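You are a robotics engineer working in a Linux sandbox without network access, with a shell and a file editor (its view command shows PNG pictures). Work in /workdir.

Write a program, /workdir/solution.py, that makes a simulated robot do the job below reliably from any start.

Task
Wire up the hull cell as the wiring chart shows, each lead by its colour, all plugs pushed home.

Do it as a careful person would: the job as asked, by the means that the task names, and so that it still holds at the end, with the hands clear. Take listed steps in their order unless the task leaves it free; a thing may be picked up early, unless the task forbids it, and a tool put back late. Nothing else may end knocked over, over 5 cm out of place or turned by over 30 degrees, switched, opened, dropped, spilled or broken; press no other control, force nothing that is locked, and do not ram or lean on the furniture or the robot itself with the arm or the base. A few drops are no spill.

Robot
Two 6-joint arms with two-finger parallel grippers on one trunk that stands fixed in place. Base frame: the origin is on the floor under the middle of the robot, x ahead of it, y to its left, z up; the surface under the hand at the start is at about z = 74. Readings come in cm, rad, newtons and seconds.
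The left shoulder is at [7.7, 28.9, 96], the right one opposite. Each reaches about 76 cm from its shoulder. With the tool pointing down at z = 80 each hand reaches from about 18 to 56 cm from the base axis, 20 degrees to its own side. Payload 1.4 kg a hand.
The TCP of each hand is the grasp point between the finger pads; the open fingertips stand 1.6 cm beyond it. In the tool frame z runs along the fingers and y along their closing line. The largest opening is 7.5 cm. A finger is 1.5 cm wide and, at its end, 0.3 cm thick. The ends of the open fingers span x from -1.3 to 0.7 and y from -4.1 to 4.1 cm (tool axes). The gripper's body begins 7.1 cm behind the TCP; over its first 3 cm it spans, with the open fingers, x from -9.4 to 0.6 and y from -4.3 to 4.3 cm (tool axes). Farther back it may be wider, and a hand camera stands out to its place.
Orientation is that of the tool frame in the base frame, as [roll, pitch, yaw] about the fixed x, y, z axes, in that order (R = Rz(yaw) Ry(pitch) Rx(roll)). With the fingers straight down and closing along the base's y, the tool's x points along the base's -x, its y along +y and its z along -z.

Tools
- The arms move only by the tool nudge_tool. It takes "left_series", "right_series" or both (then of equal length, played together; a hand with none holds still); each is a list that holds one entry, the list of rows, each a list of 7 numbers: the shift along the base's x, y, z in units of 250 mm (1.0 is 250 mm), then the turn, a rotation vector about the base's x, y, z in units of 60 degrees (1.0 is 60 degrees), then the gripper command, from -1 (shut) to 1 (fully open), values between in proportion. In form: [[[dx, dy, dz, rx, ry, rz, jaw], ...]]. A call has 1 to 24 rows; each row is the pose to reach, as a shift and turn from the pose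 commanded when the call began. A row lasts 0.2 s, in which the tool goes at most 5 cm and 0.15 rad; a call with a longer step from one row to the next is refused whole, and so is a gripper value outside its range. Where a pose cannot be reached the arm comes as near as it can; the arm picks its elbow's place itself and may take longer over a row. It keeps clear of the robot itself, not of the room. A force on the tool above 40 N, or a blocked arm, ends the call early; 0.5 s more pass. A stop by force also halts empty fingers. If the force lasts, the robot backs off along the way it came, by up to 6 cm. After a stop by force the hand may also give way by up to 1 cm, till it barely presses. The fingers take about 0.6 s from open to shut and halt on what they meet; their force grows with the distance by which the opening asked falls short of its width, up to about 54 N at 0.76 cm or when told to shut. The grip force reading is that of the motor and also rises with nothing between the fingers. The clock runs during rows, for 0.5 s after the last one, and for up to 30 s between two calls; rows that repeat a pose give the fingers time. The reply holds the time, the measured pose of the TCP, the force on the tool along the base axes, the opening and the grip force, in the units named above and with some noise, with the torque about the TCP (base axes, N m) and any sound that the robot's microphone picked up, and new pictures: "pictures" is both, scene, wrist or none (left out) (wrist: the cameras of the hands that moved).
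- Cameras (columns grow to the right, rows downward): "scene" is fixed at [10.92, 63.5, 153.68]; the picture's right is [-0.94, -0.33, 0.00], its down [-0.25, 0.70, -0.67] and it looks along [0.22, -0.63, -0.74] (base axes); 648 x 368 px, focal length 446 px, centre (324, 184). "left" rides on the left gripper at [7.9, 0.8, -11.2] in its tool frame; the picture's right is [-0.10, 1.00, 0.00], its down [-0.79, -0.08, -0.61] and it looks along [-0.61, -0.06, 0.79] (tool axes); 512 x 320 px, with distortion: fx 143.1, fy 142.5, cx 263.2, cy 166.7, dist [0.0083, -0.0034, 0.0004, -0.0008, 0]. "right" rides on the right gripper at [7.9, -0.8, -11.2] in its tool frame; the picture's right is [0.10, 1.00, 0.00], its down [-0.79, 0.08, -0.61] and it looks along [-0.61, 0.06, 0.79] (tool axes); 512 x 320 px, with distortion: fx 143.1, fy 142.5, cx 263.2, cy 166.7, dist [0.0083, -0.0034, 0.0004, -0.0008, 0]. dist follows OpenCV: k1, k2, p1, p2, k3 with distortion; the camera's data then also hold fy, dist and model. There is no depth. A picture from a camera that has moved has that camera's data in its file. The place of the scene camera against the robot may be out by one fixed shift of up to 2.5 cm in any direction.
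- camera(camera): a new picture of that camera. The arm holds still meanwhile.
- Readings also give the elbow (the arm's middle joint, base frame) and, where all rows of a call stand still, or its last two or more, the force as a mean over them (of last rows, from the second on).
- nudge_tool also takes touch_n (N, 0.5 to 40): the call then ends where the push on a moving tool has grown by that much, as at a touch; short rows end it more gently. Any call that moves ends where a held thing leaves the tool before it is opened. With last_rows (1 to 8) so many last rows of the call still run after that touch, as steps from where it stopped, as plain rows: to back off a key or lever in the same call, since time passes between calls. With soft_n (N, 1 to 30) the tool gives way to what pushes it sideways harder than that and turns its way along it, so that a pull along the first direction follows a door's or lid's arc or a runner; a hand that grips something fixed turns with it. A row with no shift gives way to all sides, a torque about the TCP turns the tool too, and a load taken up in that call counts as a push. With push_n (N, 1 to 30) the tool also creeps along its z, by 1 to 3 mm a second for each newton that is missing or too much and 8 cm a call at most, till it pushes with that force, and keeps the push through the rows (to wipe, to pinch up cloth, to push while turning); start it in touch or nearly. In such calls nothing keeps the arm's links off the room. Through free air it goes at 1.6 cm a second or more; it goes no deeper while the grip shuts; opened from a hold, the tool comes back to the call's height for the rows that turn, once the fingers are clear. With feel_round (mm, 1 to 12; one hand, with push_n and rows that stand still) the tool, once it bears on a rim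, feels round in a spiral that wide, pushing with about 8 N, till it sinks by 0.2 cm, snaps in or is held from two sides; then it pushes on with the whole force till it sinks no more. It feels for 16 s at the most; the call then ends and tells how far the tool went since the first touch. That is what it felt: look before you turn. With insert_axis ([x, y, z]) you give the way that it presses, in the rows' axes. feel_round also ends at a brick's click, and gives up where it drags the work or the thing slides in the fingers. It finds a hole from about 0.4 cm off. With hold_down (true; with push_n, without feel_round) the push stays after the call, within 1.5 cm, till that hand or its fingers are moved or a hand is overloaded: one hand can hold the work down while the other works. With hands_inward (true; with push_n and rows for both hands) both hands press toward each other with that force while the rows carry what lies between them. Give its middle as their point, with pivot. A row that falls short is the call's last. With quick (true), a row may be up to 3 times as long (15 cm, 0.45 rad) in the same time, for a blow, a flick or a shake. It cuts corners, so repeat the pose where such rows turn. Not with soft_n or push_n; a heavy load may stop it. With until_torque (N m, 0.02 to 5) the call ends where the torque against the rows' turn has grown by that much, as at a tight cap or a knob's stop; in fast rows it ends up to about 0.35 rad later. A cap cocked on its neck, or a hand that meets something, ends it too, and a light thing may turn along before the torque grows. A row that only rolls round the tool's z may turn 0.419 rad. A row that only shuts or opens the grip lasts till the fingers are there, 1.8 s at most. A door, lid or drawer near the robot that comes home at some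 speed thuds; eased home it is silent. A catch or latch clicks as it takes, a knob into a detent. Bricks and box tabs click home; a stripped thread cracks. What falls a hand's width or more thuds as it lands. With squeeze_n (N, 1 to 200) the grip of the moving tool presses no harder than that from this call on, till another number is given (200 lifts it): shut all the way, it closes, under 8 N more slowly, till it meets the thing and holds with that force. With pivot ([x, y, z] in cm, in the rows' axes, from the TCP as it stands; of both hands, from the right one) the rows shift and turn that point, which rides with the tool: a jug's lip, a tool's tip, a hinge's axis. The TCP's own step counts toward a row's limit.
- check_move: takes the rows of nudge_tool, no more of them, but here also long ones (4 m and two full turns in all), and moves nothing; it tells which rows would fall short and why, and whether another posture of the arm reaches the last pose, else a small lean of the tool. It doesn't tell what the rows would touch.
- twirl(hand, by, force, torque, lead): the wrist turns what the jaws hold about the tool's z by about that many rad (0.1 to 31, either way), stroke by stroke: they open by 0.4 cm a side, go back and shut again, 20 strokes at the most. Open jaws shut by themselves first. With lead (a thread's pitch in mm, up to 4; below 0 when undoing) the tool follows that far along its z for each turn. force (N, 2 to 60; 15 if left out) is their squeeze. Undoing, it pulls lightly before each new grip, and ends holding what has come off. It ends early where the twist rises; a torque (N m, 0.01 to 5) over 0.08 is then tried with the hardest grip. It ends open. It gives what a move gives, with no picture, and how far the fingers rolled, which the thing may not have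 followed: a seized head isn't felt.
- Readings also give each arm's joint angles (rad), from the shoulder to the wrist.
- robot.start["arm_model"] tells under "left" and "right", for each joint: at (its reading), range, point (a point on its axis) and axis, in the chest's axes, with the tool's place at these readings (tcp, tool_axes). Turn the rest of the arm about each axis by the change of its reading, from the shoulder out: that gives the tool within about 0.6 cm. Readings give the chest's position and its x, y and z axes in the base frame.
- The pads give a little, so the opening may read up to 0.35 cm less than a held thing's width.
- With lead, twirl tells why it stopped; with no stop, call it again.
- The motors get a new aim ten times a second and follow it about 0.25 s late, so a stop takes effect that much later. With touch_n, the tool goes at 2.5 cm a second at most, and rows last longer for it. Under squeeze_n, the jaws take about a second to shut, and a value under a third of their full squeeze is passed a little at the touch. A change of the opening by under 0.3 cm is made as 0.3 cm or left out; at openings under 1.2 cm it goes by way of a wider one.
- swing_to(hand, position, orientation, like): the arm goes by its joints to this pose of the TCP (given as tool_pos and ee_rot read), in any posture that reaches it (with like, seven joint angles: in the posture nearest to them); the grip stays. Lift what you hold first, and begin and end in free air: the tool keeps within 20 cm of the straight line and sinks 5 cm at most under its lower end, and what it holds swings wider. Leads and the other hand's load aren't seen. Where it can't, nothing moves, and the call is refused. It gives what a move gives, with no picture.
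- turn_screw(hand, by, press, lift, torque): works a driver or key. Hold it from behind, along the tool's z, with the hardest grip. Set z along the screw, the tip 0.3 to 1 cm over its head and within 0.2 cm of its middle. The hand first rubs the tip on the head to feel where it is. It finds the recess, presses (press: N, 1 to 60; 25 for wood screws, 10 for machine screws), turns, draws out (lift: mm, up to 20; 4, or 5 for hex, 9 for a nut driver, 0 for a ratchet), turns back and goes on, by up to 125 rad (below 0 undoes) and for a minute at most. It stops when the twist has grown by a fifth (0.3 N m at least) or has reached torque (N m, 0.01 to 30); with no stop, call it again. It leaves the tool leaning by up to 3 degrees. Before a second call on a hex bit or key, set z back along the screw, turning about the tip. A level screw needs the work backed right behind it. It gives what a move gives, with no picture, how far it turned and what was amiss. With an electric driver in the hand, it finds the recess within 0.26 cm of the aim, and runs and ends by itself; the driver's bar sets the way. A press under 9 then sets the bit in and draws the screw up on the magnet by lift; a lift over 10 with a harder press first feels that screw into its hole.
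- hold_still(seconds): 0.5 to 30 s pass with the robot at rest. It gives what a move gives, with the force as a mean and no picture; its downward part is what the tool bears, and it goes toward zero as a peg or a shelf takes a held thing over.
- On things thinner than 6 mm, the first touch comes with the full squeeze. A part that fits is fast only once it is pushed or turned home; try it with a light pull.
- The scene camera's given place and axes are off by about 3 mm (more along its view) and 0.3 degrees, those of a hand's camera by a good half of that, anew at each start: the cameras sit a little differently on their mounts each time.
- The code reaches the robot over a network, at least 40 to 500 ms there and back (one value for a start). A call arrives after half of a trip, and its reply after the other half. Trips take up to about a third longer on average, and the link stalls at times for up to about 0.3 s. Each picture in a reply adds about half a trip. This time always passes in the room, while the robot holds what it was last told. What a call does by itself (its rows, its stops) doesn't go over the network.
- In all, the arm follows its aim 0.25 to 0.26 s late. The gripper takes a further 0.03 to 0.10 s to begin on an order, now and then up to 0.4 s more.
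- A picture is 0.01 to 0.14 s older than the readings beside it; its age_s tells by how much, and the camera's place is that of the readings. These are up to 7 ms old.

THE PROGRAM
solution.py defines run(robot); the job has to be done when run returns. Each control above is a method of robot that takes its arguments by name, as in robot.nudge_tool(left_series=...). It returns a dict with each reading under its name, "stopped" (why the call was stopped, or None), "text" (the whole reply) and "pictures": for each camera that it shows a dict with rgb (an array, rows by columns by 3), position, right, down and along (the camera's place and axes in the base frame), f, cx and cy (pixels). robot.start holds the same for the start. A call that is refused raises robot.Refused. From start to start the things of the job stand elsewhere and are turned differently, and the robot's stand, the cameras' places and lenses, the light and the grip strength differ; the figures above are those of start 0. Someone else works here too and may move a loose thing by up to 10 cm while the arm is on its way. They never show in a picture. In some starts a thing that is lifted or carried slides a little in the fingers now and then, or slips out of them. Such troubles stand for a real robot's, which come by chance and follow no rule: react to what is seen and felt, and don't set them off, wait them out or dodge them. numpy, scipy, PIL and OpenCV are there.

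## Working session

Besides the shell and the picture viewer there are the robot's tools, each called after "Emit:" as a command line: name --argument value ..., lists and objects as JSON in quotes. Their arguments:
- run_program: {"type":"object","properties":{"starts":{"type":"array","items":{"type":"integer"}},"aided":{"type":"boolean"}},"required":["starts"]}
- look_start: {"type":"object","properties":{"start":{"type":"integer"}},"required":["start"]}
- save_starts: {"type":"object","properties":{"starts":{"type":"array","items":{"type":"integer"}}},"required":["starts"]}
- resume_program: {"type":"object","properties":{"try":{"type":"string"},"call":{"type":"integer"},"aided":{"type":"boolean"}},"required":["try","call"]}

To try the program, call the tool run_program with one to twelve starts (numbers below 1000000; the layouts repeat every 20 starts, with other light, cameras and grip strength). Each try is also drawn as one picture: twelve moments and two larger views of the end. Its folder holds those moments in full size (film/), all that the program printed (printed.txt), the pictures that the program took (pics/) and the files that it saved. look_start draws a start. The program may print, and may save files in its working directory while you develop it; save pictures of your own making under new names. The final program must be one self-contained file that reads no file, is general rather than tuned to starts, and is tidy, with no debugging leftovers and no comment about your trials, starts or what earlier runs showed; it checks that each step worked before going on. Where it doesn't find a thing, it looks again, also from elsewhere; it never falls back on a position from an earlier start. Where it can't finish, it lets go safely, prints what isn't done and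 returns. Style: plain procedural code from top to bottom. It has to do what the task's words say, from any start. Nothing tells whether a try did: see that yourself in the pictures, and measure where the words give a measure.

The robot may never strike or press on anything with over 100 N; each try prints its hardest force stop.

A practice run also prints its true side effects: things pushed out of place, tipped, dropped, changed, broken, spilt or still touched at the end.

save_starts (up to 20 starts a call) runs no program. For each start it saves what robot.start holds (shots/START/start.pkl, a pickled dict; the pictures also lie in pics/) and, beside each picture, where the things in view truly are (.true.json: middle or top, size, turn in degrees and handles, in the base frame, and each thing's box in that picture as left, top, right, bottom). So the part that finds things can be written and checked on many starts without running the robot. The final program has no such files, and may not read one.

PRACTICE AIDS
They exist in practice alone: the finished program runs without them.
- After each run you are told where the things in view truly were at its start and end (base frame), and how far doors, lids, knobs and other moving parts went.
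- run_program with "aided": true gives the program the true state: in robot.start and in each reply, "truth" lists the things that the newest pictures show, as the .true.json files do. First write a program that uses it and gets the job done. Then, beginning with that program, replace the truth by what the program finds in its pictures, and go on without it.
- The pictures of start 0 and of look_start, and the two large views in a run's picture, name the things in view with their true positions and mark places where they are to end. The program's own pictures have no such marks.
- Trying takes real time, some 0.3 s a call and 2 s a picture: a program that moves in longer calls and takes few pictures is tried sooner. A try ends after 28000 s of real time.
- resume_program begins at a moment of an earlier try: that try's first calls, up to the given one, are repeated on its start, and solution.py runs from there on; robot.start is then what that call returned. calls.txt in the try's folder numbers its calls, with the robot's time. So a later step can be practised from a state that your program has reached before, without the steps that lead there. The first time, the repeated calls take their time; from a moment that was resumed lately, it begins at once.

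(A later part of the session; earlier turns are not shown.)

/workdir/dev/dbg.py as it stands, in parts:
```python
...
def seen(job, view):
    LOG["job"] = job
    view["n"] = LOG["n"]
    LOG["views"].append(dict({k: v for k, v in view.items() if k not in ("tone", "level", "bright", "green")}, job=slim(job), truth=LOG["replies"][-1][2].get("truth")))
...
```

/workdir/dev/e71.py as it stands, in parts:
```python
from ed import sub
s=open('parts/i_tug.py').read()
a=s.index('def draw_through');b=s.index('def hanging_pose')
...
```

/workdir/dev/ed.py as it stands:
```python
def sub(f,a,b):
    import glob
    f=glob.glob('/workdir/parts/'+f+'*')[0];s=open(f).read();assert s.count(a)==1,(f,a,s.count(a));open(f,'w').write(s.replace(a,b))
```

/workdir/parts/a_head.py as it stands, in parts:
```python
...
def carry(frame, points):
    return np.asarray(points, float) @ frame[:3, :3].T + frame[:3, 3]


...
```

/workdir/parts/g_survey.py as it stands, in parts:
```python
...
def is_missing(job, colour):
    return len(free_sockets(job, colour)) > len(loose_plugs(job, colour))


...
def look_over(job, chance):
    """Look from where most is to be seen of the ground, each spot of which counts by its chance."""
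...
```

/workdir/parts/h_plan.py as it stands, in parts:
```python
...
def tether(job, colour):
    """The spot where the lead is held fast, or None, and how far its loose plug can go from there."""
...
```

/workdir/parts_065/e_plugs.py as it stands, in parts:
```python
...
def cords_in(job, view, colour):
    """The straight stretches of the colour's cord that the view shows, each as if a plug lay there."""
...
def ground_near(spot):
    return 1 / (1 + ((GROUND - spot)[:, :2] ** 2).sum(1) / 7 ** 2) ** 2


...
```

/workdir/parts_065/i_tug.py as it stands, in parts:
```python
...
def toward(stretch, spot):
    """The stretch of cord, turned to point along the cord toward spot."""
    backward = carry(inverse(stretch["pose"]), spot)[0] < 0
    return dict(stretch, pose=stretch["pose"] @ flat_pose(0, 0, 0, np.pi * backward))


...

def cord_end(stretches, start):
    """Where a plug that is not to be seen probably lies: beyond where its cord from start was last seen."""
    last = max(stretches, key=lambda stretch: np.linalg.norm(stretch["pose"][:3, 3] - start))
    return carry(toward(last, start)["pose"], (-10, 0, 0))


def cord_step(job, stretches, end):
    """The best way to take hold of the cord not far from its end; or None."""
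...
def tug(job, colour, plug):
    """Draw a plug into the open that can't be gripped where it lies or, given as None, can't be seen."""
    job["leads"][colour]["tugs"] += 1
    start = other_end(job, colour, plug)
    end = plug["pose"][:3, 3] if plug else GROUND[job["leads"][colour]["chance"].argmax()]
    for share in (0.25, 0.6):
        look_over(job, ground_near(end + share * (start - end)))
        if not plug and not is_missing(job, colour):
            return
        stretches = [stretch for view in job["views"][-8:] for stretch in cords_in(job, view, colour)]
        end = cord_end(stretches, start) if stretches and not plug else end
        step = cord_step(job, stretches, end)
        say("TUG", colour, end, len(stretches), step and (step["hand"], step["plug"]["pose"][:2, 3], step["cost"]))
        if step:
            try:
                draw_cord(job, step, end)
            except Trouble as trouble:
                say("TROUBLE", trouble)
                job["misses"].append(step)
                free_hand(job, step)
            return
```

View /workdir/tmp/d.png

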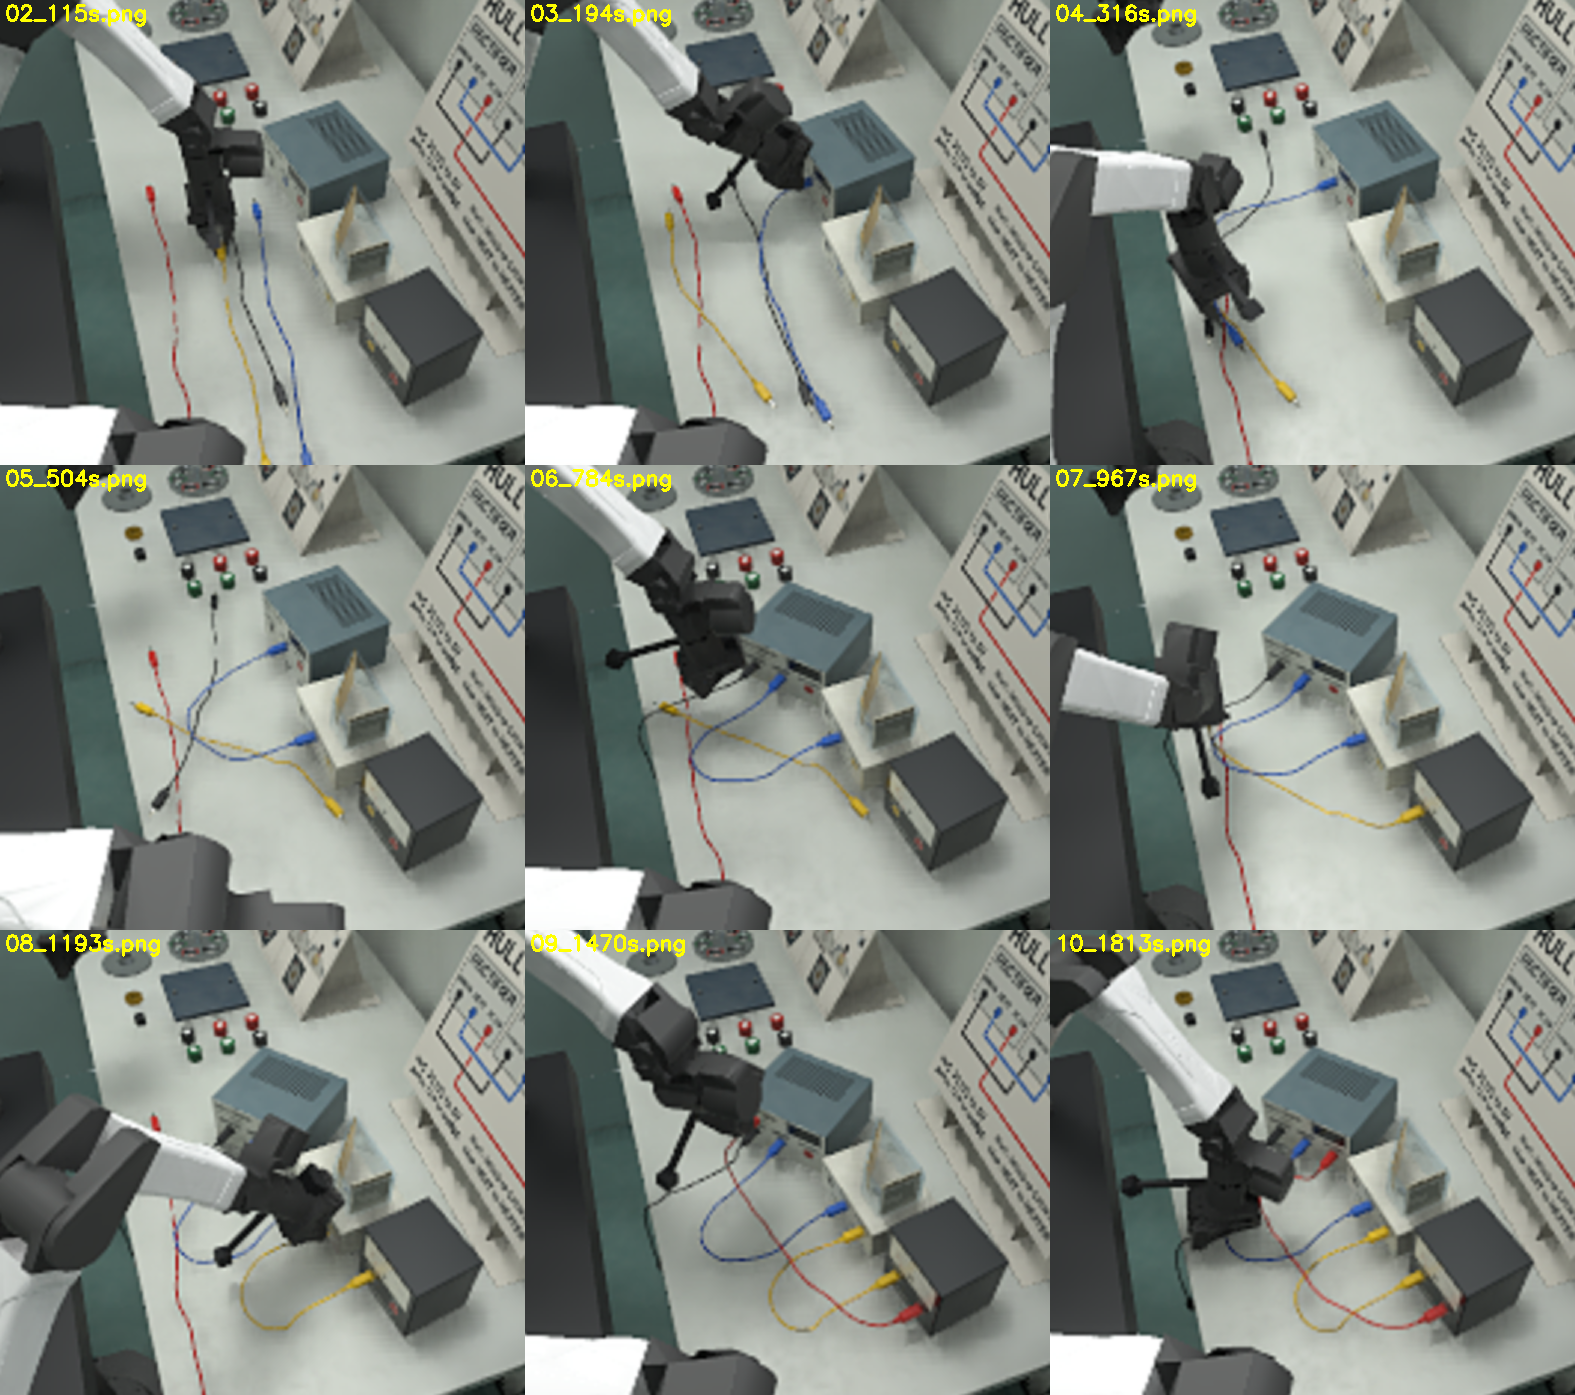

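View /workdir/tmp/b.png

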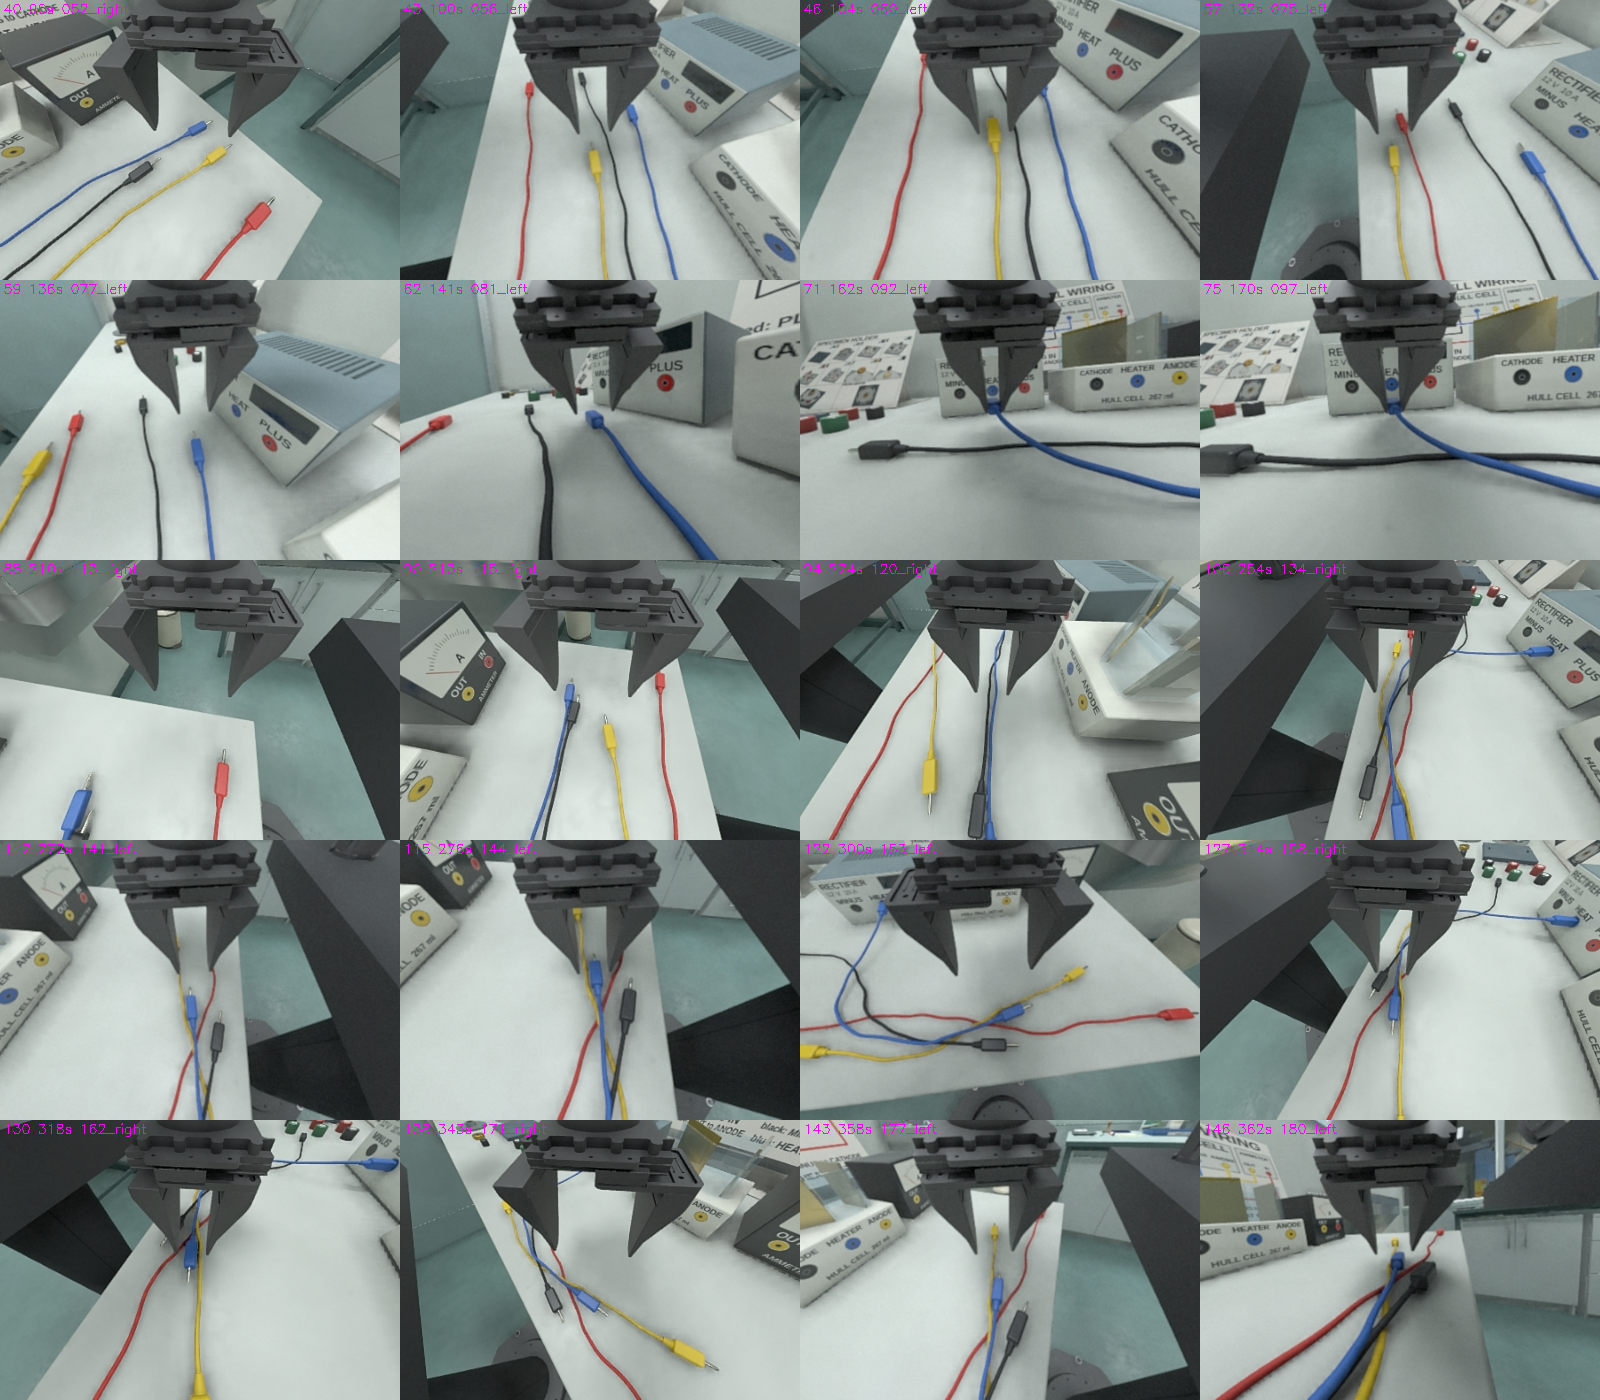

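View /workdir/tmp/c.png

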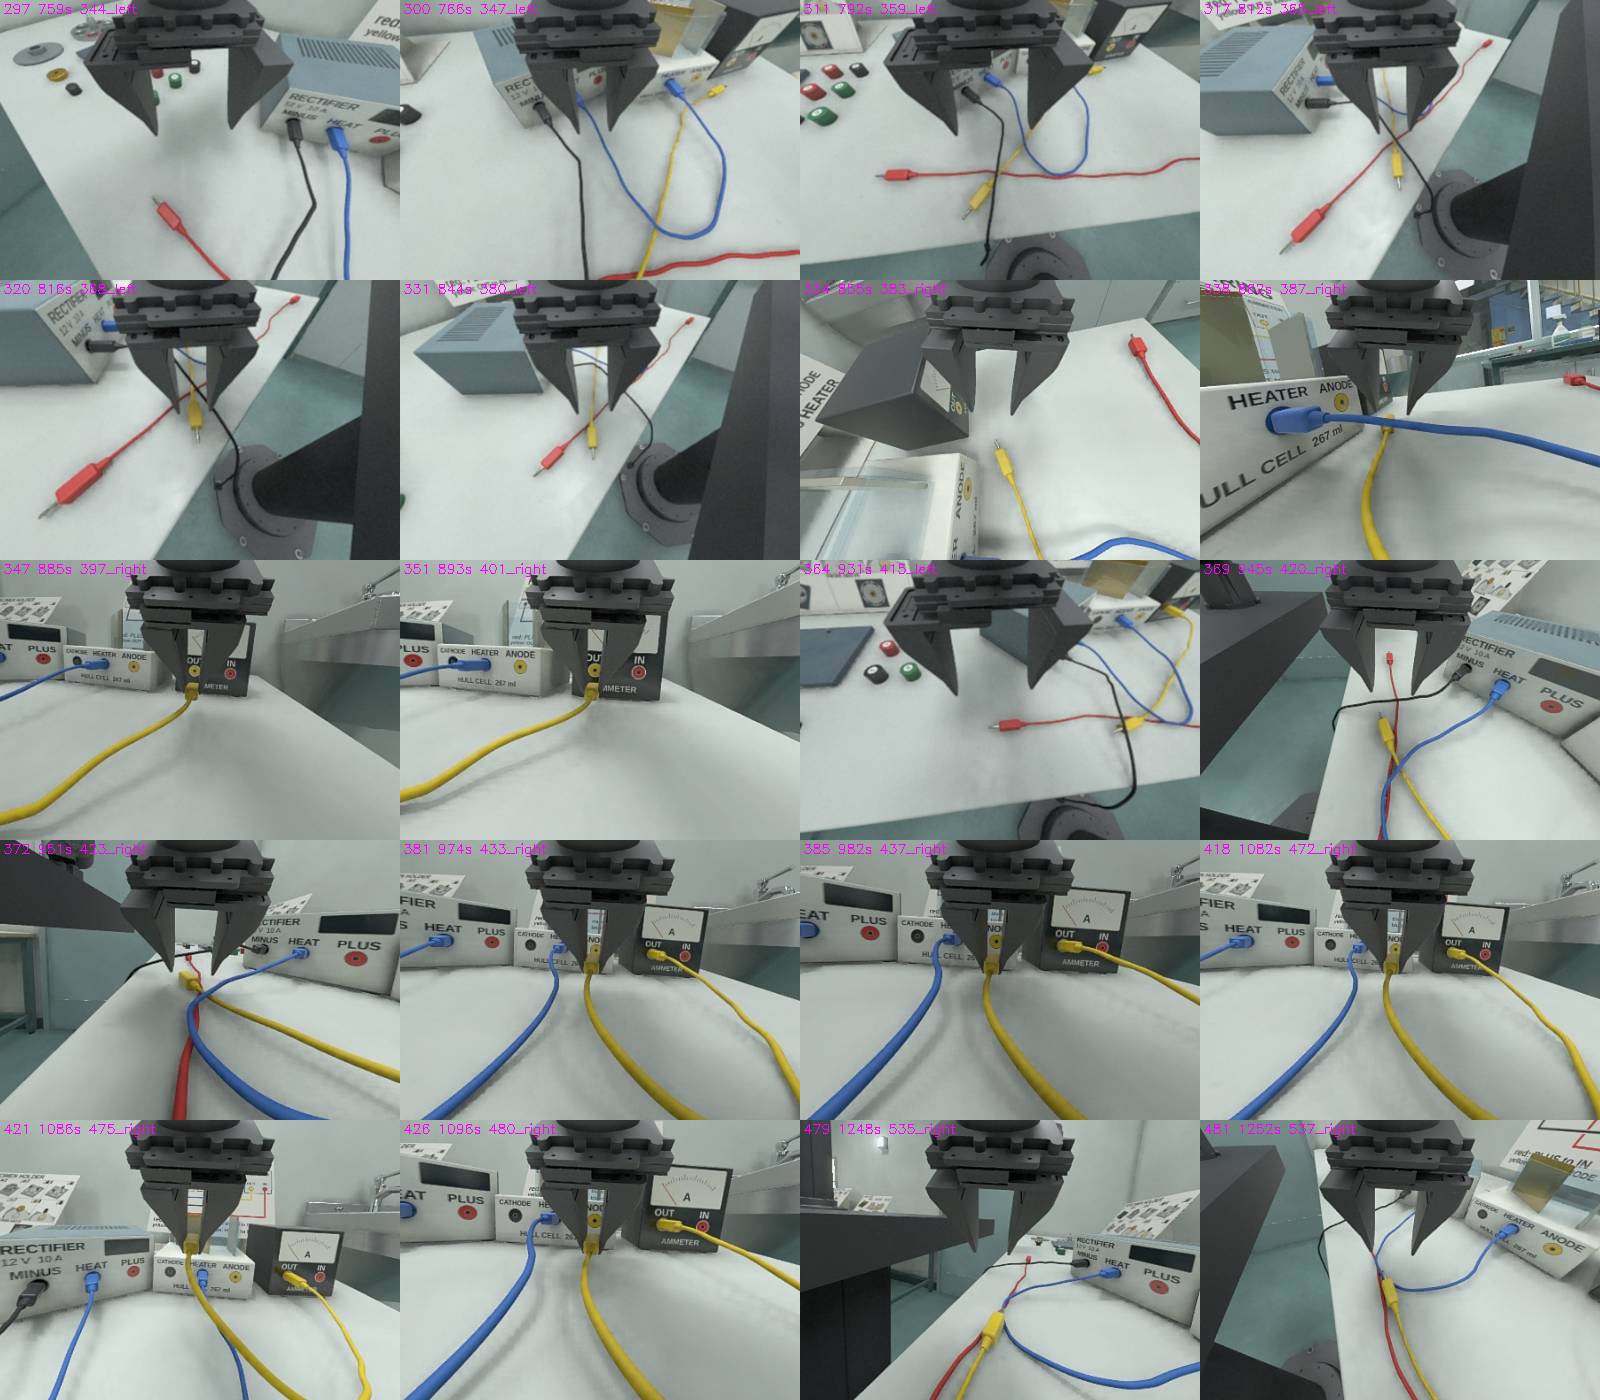

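```bash
cd /workdir; PYTHONPATH=dev:$PYTHONPATH python dev/p1.py 065_start144 505 760 1; sed -n 200,300p runs/065_start144/calls.txt | awk '{printf "%s:%s:%s ", $1,$2,substr($4,1,1)} END{print ""}'; cat parts/e_plugs.py
```

```text
177 177 20
200:504.5:n 201:505.9:n 202:510.9:n 203:511.2:c 204:516.1:n 205:516.4:c 206:520.9:n 207:521.2:c 208:524.3:n 209:525.7:n 210:526.0:c 211:530.5:n 212:535.2:n 213:537.6:n 214:539.0:n 215:540.9:n 216:544.3:n 217:545.7:n 218:546.9:n 219:547.2:c 220:550.4:n 221:551.6:n 222:552.0:c 223:554.8:n 224:556.2:n 225:557.8:n 226:561.6:n 227:562.0:c 228:566.5:n 229:570.3:n 230:573.9:n 231:577.6:n 232:580.4:n 233:582.8:n 234:585.2:n 235:587.6:n 236:589.3:n 237:590.9:n 238:595.7:n 239:600.4:n 240:600.7:c 241:604.2:n 242:604.5:c 243:609.4:n 244:609.7:c 245:613.2:n 246:613.5:c 247:616.8:n 248:617.1:c 249:623.5:n 250:624.5:n 251:626.1:h 252:626.4:c 253:633.0:n 254:637.5:n 255:639.1:h 256:639.4:c 257:647.0:n 258:648.7:n 259:652.8:n 260:653.0:c 261:655.1:n 262:659.2:n 263:664.0:n 264:665.6:n 265:667.2:n 266:670.7:n 267:672.1:n 268:676.9:n 269:678.5:n 270:680.6:n 271:680.9:c 272:683.5:n 273:683.8:c 274:687.1:n 275:687.4:c 276:693.5:n 277:693.8:c 278:699.7:n 279:700.0:c 280:702.6:n 281:706.4:n 282:710.3:n 283:714.9:n 284:716.5:n 285:718.2:n 286:720.2:n 287:723.7:n 288:724.0:c 289:730.5:n 290:736.1:n 291:741.4:n 292:743.0:h 293:743.3:c 294:750.0:n 295:754.6:n 296:758.3:n 297:758.6:c 298:764.0:n 299:765.6:h 300:766.0:c 
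# ---------------------------------------------------------------- finding the plugs

def device_boxes(job):
    return [(device_pose(job["state"], device), (0, -width / 2, 0), (depth, width / 2, height))
            for device, (depth, width, height) in DEVICES.items() if device in job["found"]]


def free_sockets(job, colour):
    return [socket for socket in CHART[colour] if socket not in job["plugged"]]


def loose_plugs(job, colour):
    return [plug for plug in job["loose"] if plug["colour"] == colour]


def foreign_plugs(job, colour):
    return [plug for plug in job["loose"] if plug["colour"] != colour]


def in_sight(job, view, spots, limit):
    """Which spots the picture shows, from no farther than limit."""
    eye, free = view["camera"][:3, 3], np.ones(view["lens"]["rgb"].shape[:2], np.float32)
    for polygon in view["covers"]:
        cv2.fillConvexPoly(free, polygon.round().astype(np.int32), 0)
    distance = np.linalg.norm(spots - eye, axis=-1)
    seen = (sample(cv2.erode(free, np.ones((7, 7))), pixels_of(view, spots)) > 0.9) & (distance < limit)
    seen &= (spots - eye) @ view["camera"][:3, 2] > 0.35 * distance
    for box in device_boxes(job) + [SLAB]:
        seen &= ~box_hides(eye, spots, box)
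    return seen


def is_on_table(job, spots):
    return (spots[..., :2] > np.subtract(job["edges"], 2)).all(-1)


def cord_behind(view, colour, frame):
    """How clearly a cord of the colour leads away from the sleeve, from 0 to 1."""
    bends = np.stack(np.meshgrid(np.linspace(-0.6, 0.6, 9), *[np.linspace(-0.6, 0.6, 7)] * 2), -1).reshape(-1, 3)
    angles = np.cumsum(bends[:, [0, 1, 1, 2, 2]], 1)
    along = np.stack([-np.cos(angles), np.sin(angles), 0 * angles], -1)
    line = 0.8 * np.cumsum(along, 1) - (BODY + SLEEVE, 0, 0.3)
    across = np.cross((0, 0, 0.9), along)
    level = view["level"][colour]
    middle, left, right = (sample(level, pixels_of(view, carry(frame, line + side * across)), np.nan)
                           for side in (0, 1, -1))
    ridge = (middle - np.maximum(left, right)) / max(0.7 * sample(level, pixels_of(view, frame[None, :3, 3]))[0], 0.1)
    ridge = np.minimum(ridge, 2 * sample(view["tone"][colour], pixels_of(view, carry(frame, line))))
    return np.nan_to_num(np.clip(ridge, -0.3, 1), nan=0.35).mean(1).max()


def match_plug(view, colour, spot, yaws):
    """The score and pose of the plug lying near spot that best matches the picture."""
    eye, tone, matches = view["camera"][:3, 3], view["tone"][colour], []
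    scale = view["lens"]["f"] / ((spot - eye) @ view["camera"][:3, 2])
    shifts = np.array(list(itertools.product(np.arange(-0.6, 0.61, 0.2), repeat=2))) * scale
    body = np.array(list(itertools.product((-1.2, -0.4, 0.4, 1.2), (-0.45, 0.45), (-0.45, 0.45))))
    neck = np.array([(-BODY - 0.4, 0, 0), (-BODY - 0.8, 0, 0), (-BODY - SLEEVE, 0, 0)])
    for yaw in yaws:
        frame = flat_pose(*spot, yaw)
        points, normals = rim(outlines(view, frame, plug_shape()))
        around = (points + normals * max(0.3 * scale, 1.5))[::len(points) // 30 + 1]
        around = around[outside(view["covers"], around) > 2]
        if len(around) > 8:
            inside, sleeve = (sample(tone, pixels_of(view, carry(frame, part)) + shifts[:, None]).mean(1)
                              for part in (body, neck))
            score = 0.8 * inside + 0.2 * sleeve - sample(tone, around + shifts[:, None]).mean(1)
            ray = rays_of(view, [pixels_of(view, spot) + shifts[score.argmax()]])[0]
            matches.append((score.max(), flat_pose(*(eye + ray * (spot[2] - eye[2]) / ray[2]), yaw)))
    matches = sorted(matches, key=lambda match: -match[0])[:8]
    return max([(score + 0.3 * cord_behind(view, colour, frame), frame) for score, frame in matches],
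               key=lambda match: match[0], default=(-1, None))


def fit_plug(view, colour, frame, prior, covers):
    """Refine a plug's pose; prior is the covariance of its shifts and turns, about its own axes."""
    def moved(numbers):
        return frame @ pose(numbers[:3], turn(numbers[3:]))

    fit = fit_outline(view, colour, lambda numbers: outlines(view, moved(numbers), plug_shape()),
                      np.zeros(6), prior, covers)
    if fit is None:
        return None
    points = rim(outlines(view, moved(fit[0]), plug_shape()))[0]
    points = points[((points > 3) & (points + 4 < view["bright"].shape[::-1])).all(1)]
    return {"colour": colour, "pose": moved(fit[0]), "doubt": fit[1], "view": view, "edges": fit[2],
            "range": np.linalg.norm(frame[:3, 3] - view["camera"][:3, 3]),
            "share": fit[2] / max((outside(covers, points) > 2.5).sum(), 12)}


def best_start(view, colour, frame, shifts, covers):
    """The plug's pose after whichever of the shifts, in its own axes, lays its outline best round the colour."""
    def score(start):
        points, normals = rim(outlines(view, start, plug_shape()))
        free = outside(covers, points + 2 * normals) > 1
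        inner, outer = (sample(view["tone"][colour], (points + step * normals)[free]) for step in (-1.5, 2))
        return (inner - outer).sum() / max(free.sum(), 12)

    return max((frame @ pose(shift) for shift in shifts), key=score)


def plugs_in(view, colour, spots, seen):
    """The plugs of a colour that lie at any of the seen spots, which form a grid over the table."""
    tone = sample(view["tone"][colour], pixels_of(view, spots))
    heap = cv2.GaussianBlur(tone, (0, 0), 2.4)
    peak = heap - cv2.GaussianBlur(tone, (0, 0), 8)
    seen = seen & (heap > 0.42) & (peak > 0.25) & (peak >= ndimage.maximum_filter(peak, 13))
    plugs = []
    for spot in spots[seen][np.argsort(-peak[seen])][:8]:
        score, frame = match_plug(view, colour, spot, np.arange(0, 360, 15) * DEG)
        plug = None
        if score > 0.65:
            plug = fit_plug(view, colour, frame, doubt(0.6, 0.6, 0.2, 0.05, 0.06, 0.2), view["covers"])
        note("plug", colour, spot, score, plug and plug["share"], plug and cord_behind(view, colour, plug["pose"]), plug and plug["pose"][:3, 3], plug and heading(plug["pose"]) / DEG, plug and plug["range"])
        if plug and plug["share"] > (0.5 if plug["range"] < CLOSE else 0.65):
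            if plug["share"] > 0.9 or cord_behind(view, colour, plug["pose"]) > 0.25:
                if all(distance_between(plug["pose"], other["pose"]) > 1.2 for other in plugs):
                    plugs.append(plug)
    return plugs


def table_spots(height):
    xs, ys = np.arange(13, 66, 0.25), np.arange(-60, 65, 0.25)
    return np.stack(np.meshgrid(xs, ys, TABLE + height, indexing="ij"), -1)[:, :, 0]


def cords_in(job, view, colour):
    """The straight stretches of the colour's cord that the view shows, each as if a plug lay there."""
    spots = table_spots(CORD)
    tone = sample(view["tone"][colour], pixels_of(view, spots))
    ridge = cv2.GaussianBlur(tone, (0, 0), 1) - cv2.GaussianBlur(tone, (0, 0), 4)
    seen = in_sight(job, view, spots, 30) & is_on_table(job, spots - (3, 3, 0)) & (spots[..., 1] < job["span"][1] + 3)
    for box in device_boxes(job):
        seen &= box_distance(spots, box) > 1.5
    lines = np.stack(np.meshgrid(np.linspace(-2, 2, 11), (0, 0.8, -0.8), 0), -1)[:, :, 0]
    yaws, stretches = np.arange(0, 180, 6) * DEG, []
    lines = np.array([carry(flat_pose(0, 0, 0, yaw), lines) for yaw in yaws])
    seen &= (ridge > 0.12) & (ridge >= np.minimum(*(ndimage.maximum_filter1d(ridge, 5, axis) for axis in (0, 1))))
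    for spot in spots[seen][np.argsort(-ridge[seen])]:
        if any(np.linalg.norm(spot - stretch["pose"][:3, 3]) < 1.5 for stretch in stretches):
            continue
        tones = sample(view["tone"][colour], pixels_of(view, spot + lines))
        scores = np.percentile(tones[:, 0], 25, axis=-1) - tones[:, 1:].mean(-1).max(1)
        if scores.max() > (0.6 if colour == "black" else 0.3):
            frame = flat_pose(*spot[:2], TABLE + HALF, yaws[cv2.blur(scores, (1, 3)).argmax()])
            stretches.append({"colour": colour, "pose": frame, "view": view})
    return stretches


def note_plugs(job, view):
    """Bring the list of loose plugs up to date, and return those that the view shows."""
    view, spots = without_shadows(view), table_spots(HALF)
    job["views"].append(view)
    seen = in_sight(job, view, spots, 34) & is_on_table(job, spots)
    found = [plug for colour in CHART if free_sockets(job, colour) for plug in plugs_in(view, colour, spots, seen)
             if plug["range"] < CLOSE or sum(is_same(plug, decoy) for decoy in job["decoys"]) < 2]
    for lead in job["leads"].values():
        lead["chance"] = lead["chance"] * (1 - 0.8 * in_sight(job, view, GROUND, 30))
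    job["loose"] = [old for old in job["loose"] if not any(is_same(old, plug) for plug in found)]
    for old in job["loose"]:
        if in_sight(job, view, old["pose"][None, :3, 3], CLOSE)[0]:
            forget(job, old)
    job["loose"] = found + job["loose"]
    return found


def is_same(plug, other):
    return plug["colour"] == other["colour"] and distance_between(plug["pose"], other["pose"]) < 4


def ground_near(spot):
    return 1 / (1 + ((GROUND - spot)[:, :2] ** 2).sum(1) / 7 ** 2) ** 2


def expect_plug(job, colour, spot):
    """Note that a plug is to be looked for near spot."""
    job["leads"][colour]["chance"] = ground_near(spot)


def forget(job, plug):
    job["loose"] = [other for other in job["loose"] if other is not plug]
    expect_plug(job, plug["colour"], plug["pose"][:3, 3])
```

View /workdir/tmp/a.png

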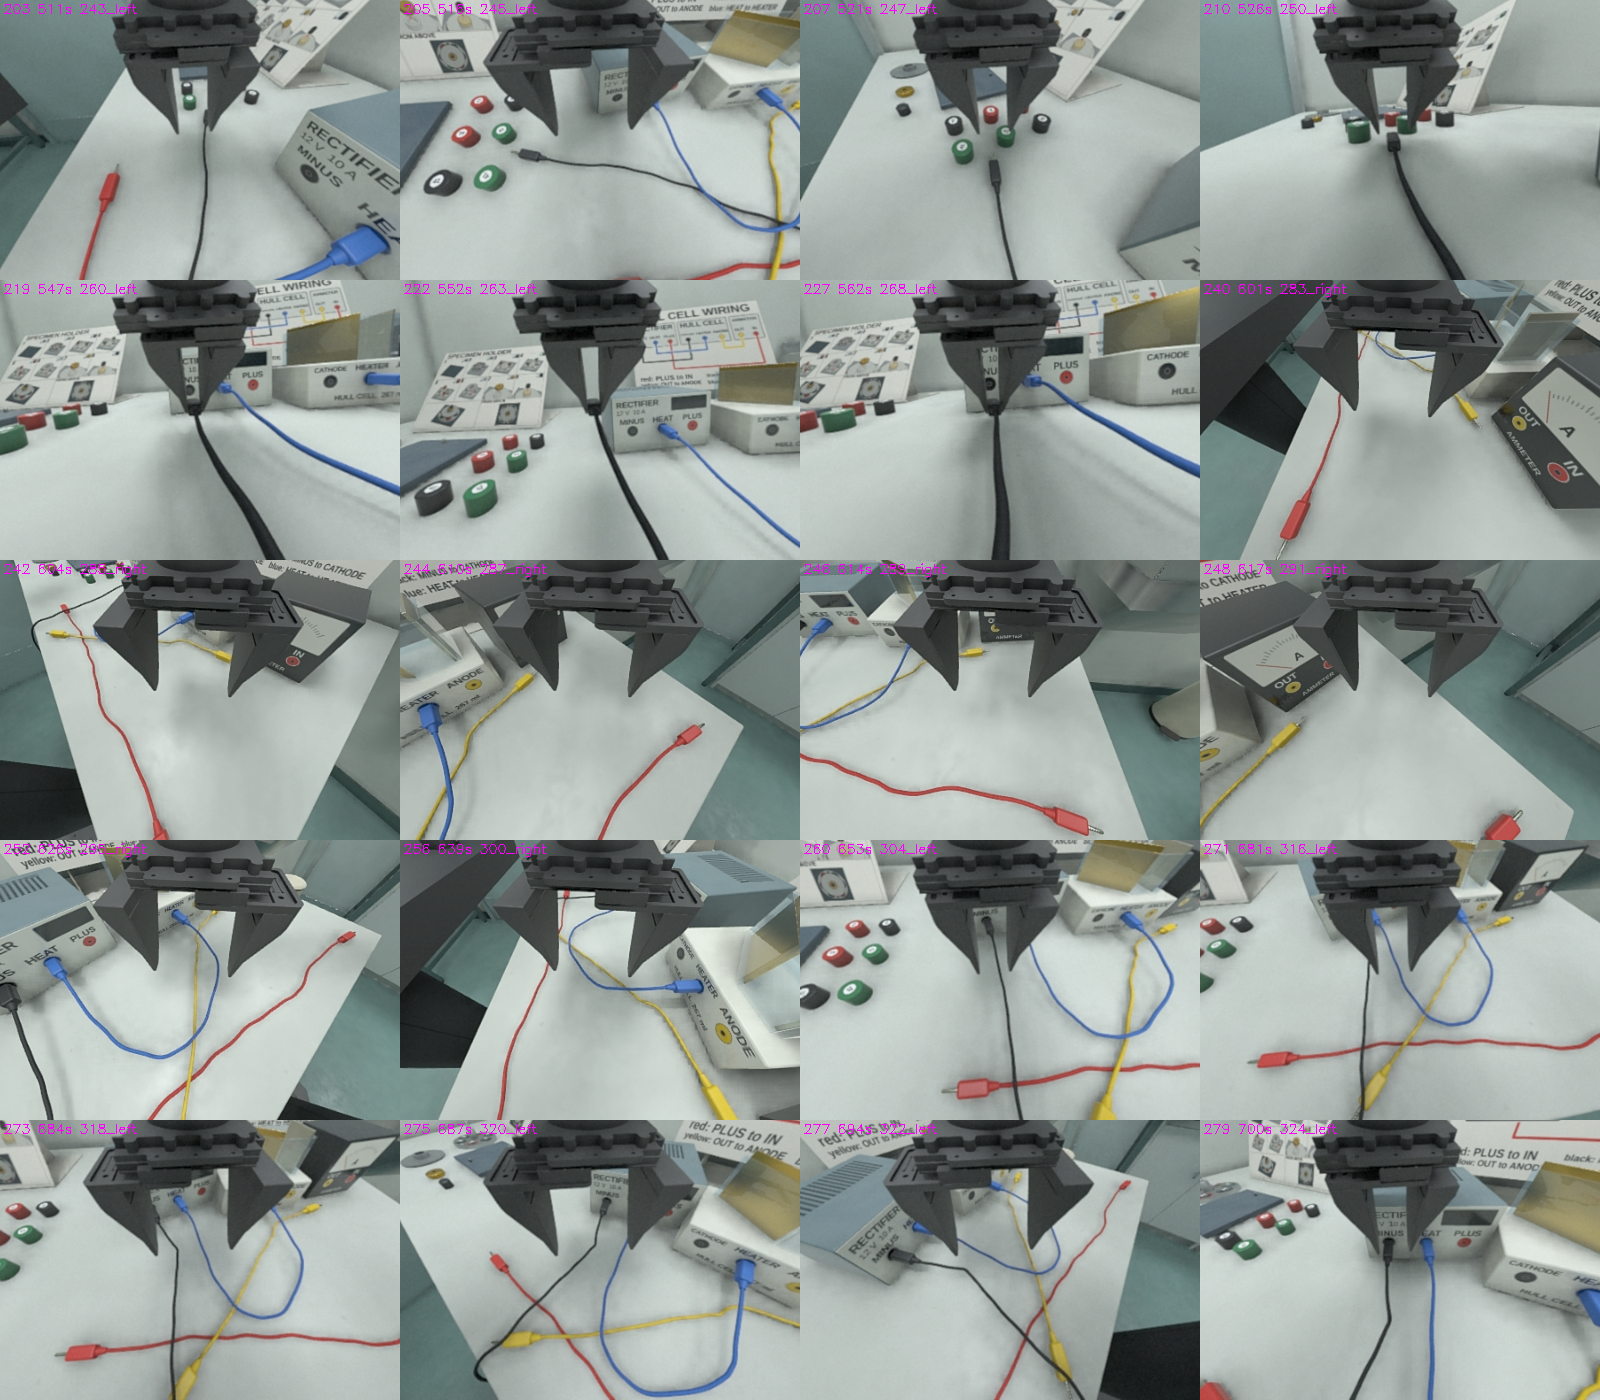

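```bash
cd /workdir; cat > dev/e77.py <<'EOF'
from ed import sub
sub('i_tug.py','''def cord_end(stretches, start):
    """Where a plug that is not to be seen probably lies: beyond where its cord from start was last seen."""
    last = max(stretches, key=lambda stretch: np.linalg.norm(stretch["pose"][:3, 3] - start))
    return carry(toward(last, start)["pose"], (-10, 0, 0))
''','''def cord_end(job, stretches, start):
    """Where a plug that is not to be seen probably lies: beyond where its cord from start was last seen.

    Of a lead that is held fast, all the length that doesn't show is taken to lie there, or to hang off the table.
    """
    last = max(stretches, key=lambda stretch: np.linalg.norm(stretch["pose"][:3, 3] - start))
    anchor, length = tether(job, last["colour"])
    rest = 10 if anchor is None else max(length - np.linalg.norm(last["pose"][:3, 3] - anchor), 10)
    return carry(toward(last, start)["pose"], (-rest, 0, 0))
''')
sub('i_tug.py','''    for share in (0.25, 0.6):
        look_over(job, ground_near(end + share * (start - end)))
        if not plug and not is_missing(job, colour):
            return
        stretches = [stretch for view in job["views"][-8:] for stretch in cords_in(job, view, colour)]
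        end = cord_end(stretches, start) if stretches and not plug else end
        step = cord_step(job, stretches, end)
''','''    tracing = [] if plug else [0.7, 0.5]    # these looks only follow the cord
    for share in tracing + [0.25, 0.6]:
        look_over(job, ground_near(end + share * (start - end)))
        if not plug and not is_missing(job, colour):
            return
        stretches = [stretch for view in job["views"][-8:] for stretch in cords_in(job, view, colour)]
        end = cord_end(job, stretches, start) if stretches and not plug else end
        step = None if share in tracing else cord_step(job, stretches, end)
''')
EOF
PYTHONPATH=dev:$PYTHONPATH python dev/e77.py
PYTHONPATH=dev:$PYTHONPATH python dev/p1.py 065_start144 340 470 1; grep -h "TUG" runs/0[345]*/notes.txt | wc -l; grep -n "def loosen_device" -A8 parts/*.py; grep -n "def sight_sockets" -A32 parts/d_devices.py;  grep -n "def track_device" -A26 parts/d_devices.py
```

```text
177 177 9
75
parts/d_devices.py:172:def loosen_device(job, device, shift, swing):
parts/d_devices.py-173-    """Allow for the device having moved by about this much."""
parts/d_devices.py-174-    part = device_part(device)
parts/d_devices.py-175-    job["covariance"] = job["covariance"].copy()
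parts/d_devices.py-176-    job["covariance"][part, part] += doubt(shift, shift, swing)
parts/d_devices.py-177-
parts/d_devices.py-178-
parts/d_devices.py-179-def track_device(job, view, device):
parts/d_devices.py-180-    """Take the device as having moved if that accounts for more of its sockets in the view."""
145:def sight_sockets(job, view, search=()):
146-    """Measure the sockets in view and learn from them; the devices named in search may be anywhere."""
147-    arm, rings = job["arms"][view["hand"]], {}
148-    covers = hand_covers(view) + plug_covers(view, [view["tool"] @ arm["held"]["grip"]] if arm["held"] else [])
149-    for device in DEVICES:
150-        frame = search_device(view, device) if device in search else None
151-        if frame is not None and device not in job["found"]:
152-            place_device(job, device, frame)
153-        if device in job["found"]:
154-            frame = device_pose(job["state"], device) if frame is None else frame
155-            for socket in sockets_of(device):
156-                others = plug_covers(view, [seated_pose(job, other) for other in job["plugged"] - {socket}])
157-                ring = measure_socket(view, socket, frame @ pose((0, SOCKETS[socket][2], SOCKET_HEIGHT)),
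158-                                      covers + others, socket in job["plugged"])
159-                if ring is not None and socket not in job["wedged"]:
160-                    rings[socket] = ring
161-    view["sighting"] = (view["hand"], arm["joints"] + arm["lash"], view["lens"], rings)
162-    absorb(job, [view["sighting"]], job["state"], job["covariance"])
163-    view["tool"] = tool_pose(job, view["hand"])
164-    view["camera"] = view["tool"] @ arm["mount"]
165-    view["covers"] = hand_covers(view) + plug_covers(view, [seated_pose(job, socket) for socket in job["plugged"]])
166-
167-
168-def sockets_seen(view, device):
169-    return sum(socket in view["sighting"][3] for socket in sockets_of(device))
170-
171-
172-def loosen_device(job, device, shift, swing):
173-    """Allow for the device having moved by about this much."""
174-    part = device_part(device)
175-    job["covariance"] = job["covariance"].copy()
176-    job["covariance"][part, part] += doubt(shift, shift, swing)
177-
179:def track_device(job, view, device):
180-    """Take the device as having moved if that accounts for more of its sockets in the view."""
181-    for shift, swing, search in ((0.7, 5 * DEG, []), (6, 20 * DEG, [device])):
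182-        if sockets_seen(view, device) < len(sockets_of(device)):
183-            trial, again = dict(job, arms={hand: dict(arm) for hand, arm in job["arms"].items()}), dict(view)
184-            loosen_device(trial, device, shift, swing)
185-            sight_sockets(trial, again, search)
186-            if sockets_seen(again, device) > max(sockets_seen(view, device), 1):
187-                say("moved", device, shift, (trial["state"] - job["state"])[device_part(device)])
188-                job["state"], job["covariance"] = trial["state"], trial["covariance"]
189-                job["arms"][view["hand"]]["slack"] = trial["arms"][view["hand"]]["slack"]
190-                view.update(again)
191-
192-
193-def is_known(job, device):
194-    """Whether the way that the device faces is known well enough for plugging."""
195-    return np.sqrt(np.diag(job["covariance"])[device_part(device)][2]) < 1.0 * DEG
196-
197-
198-def seated_pose(job, socket):
199-    return socket_pose(job["state"], socket) @ pose((-BODY, 0, 0))
200-
201-
```

View /workdir/tmp/a.png

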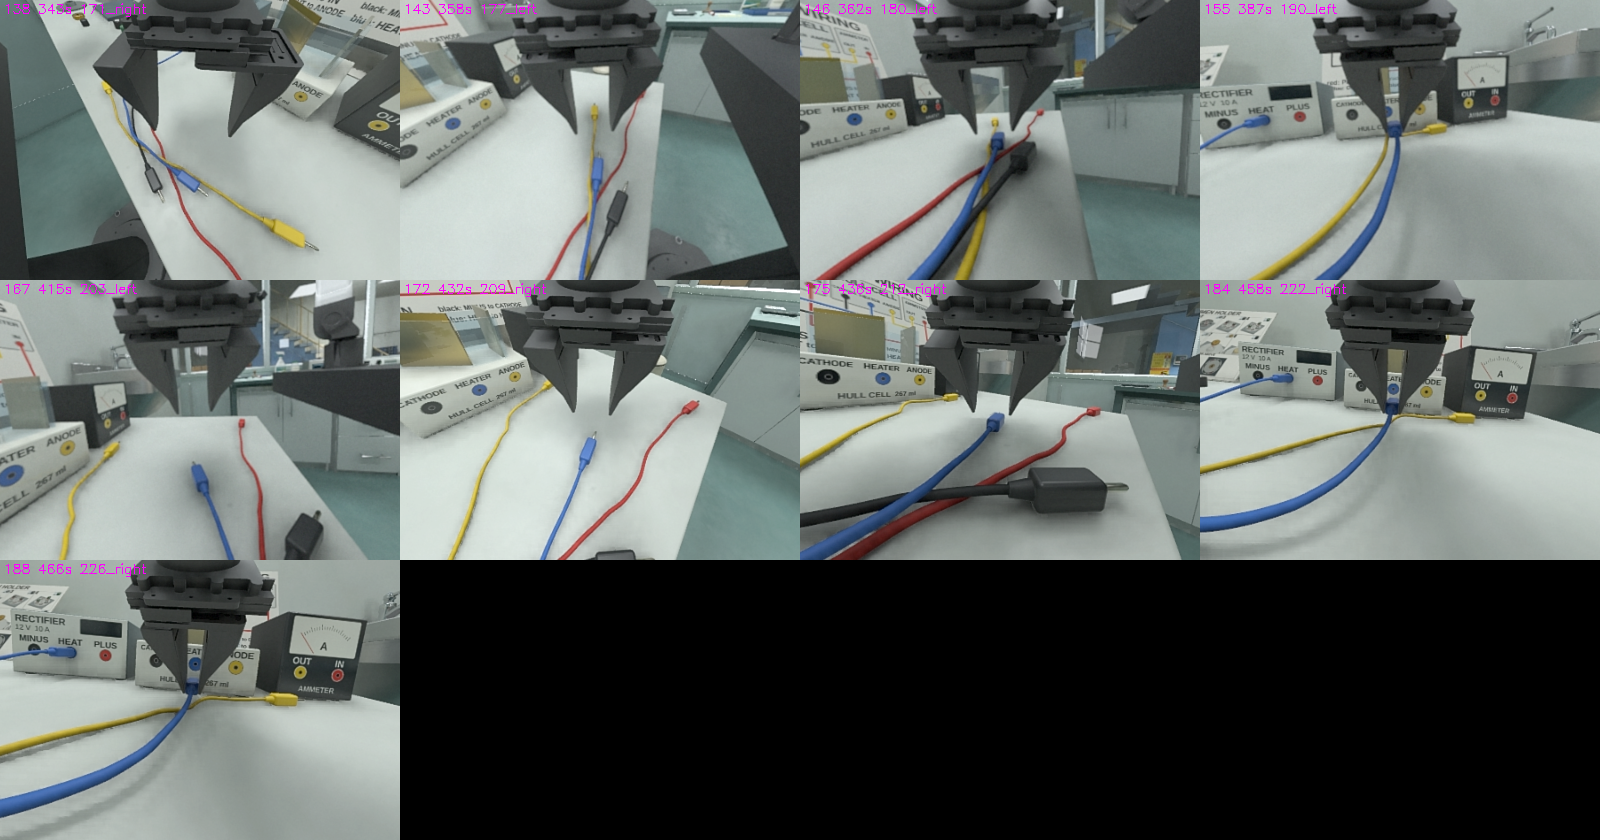

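Emit:
save_starts --starts '[144]'

```text
shots/144: start.pkl, pics/000_scene.true.json, pics/000_right.true.json, pics/000_left.true.json
```

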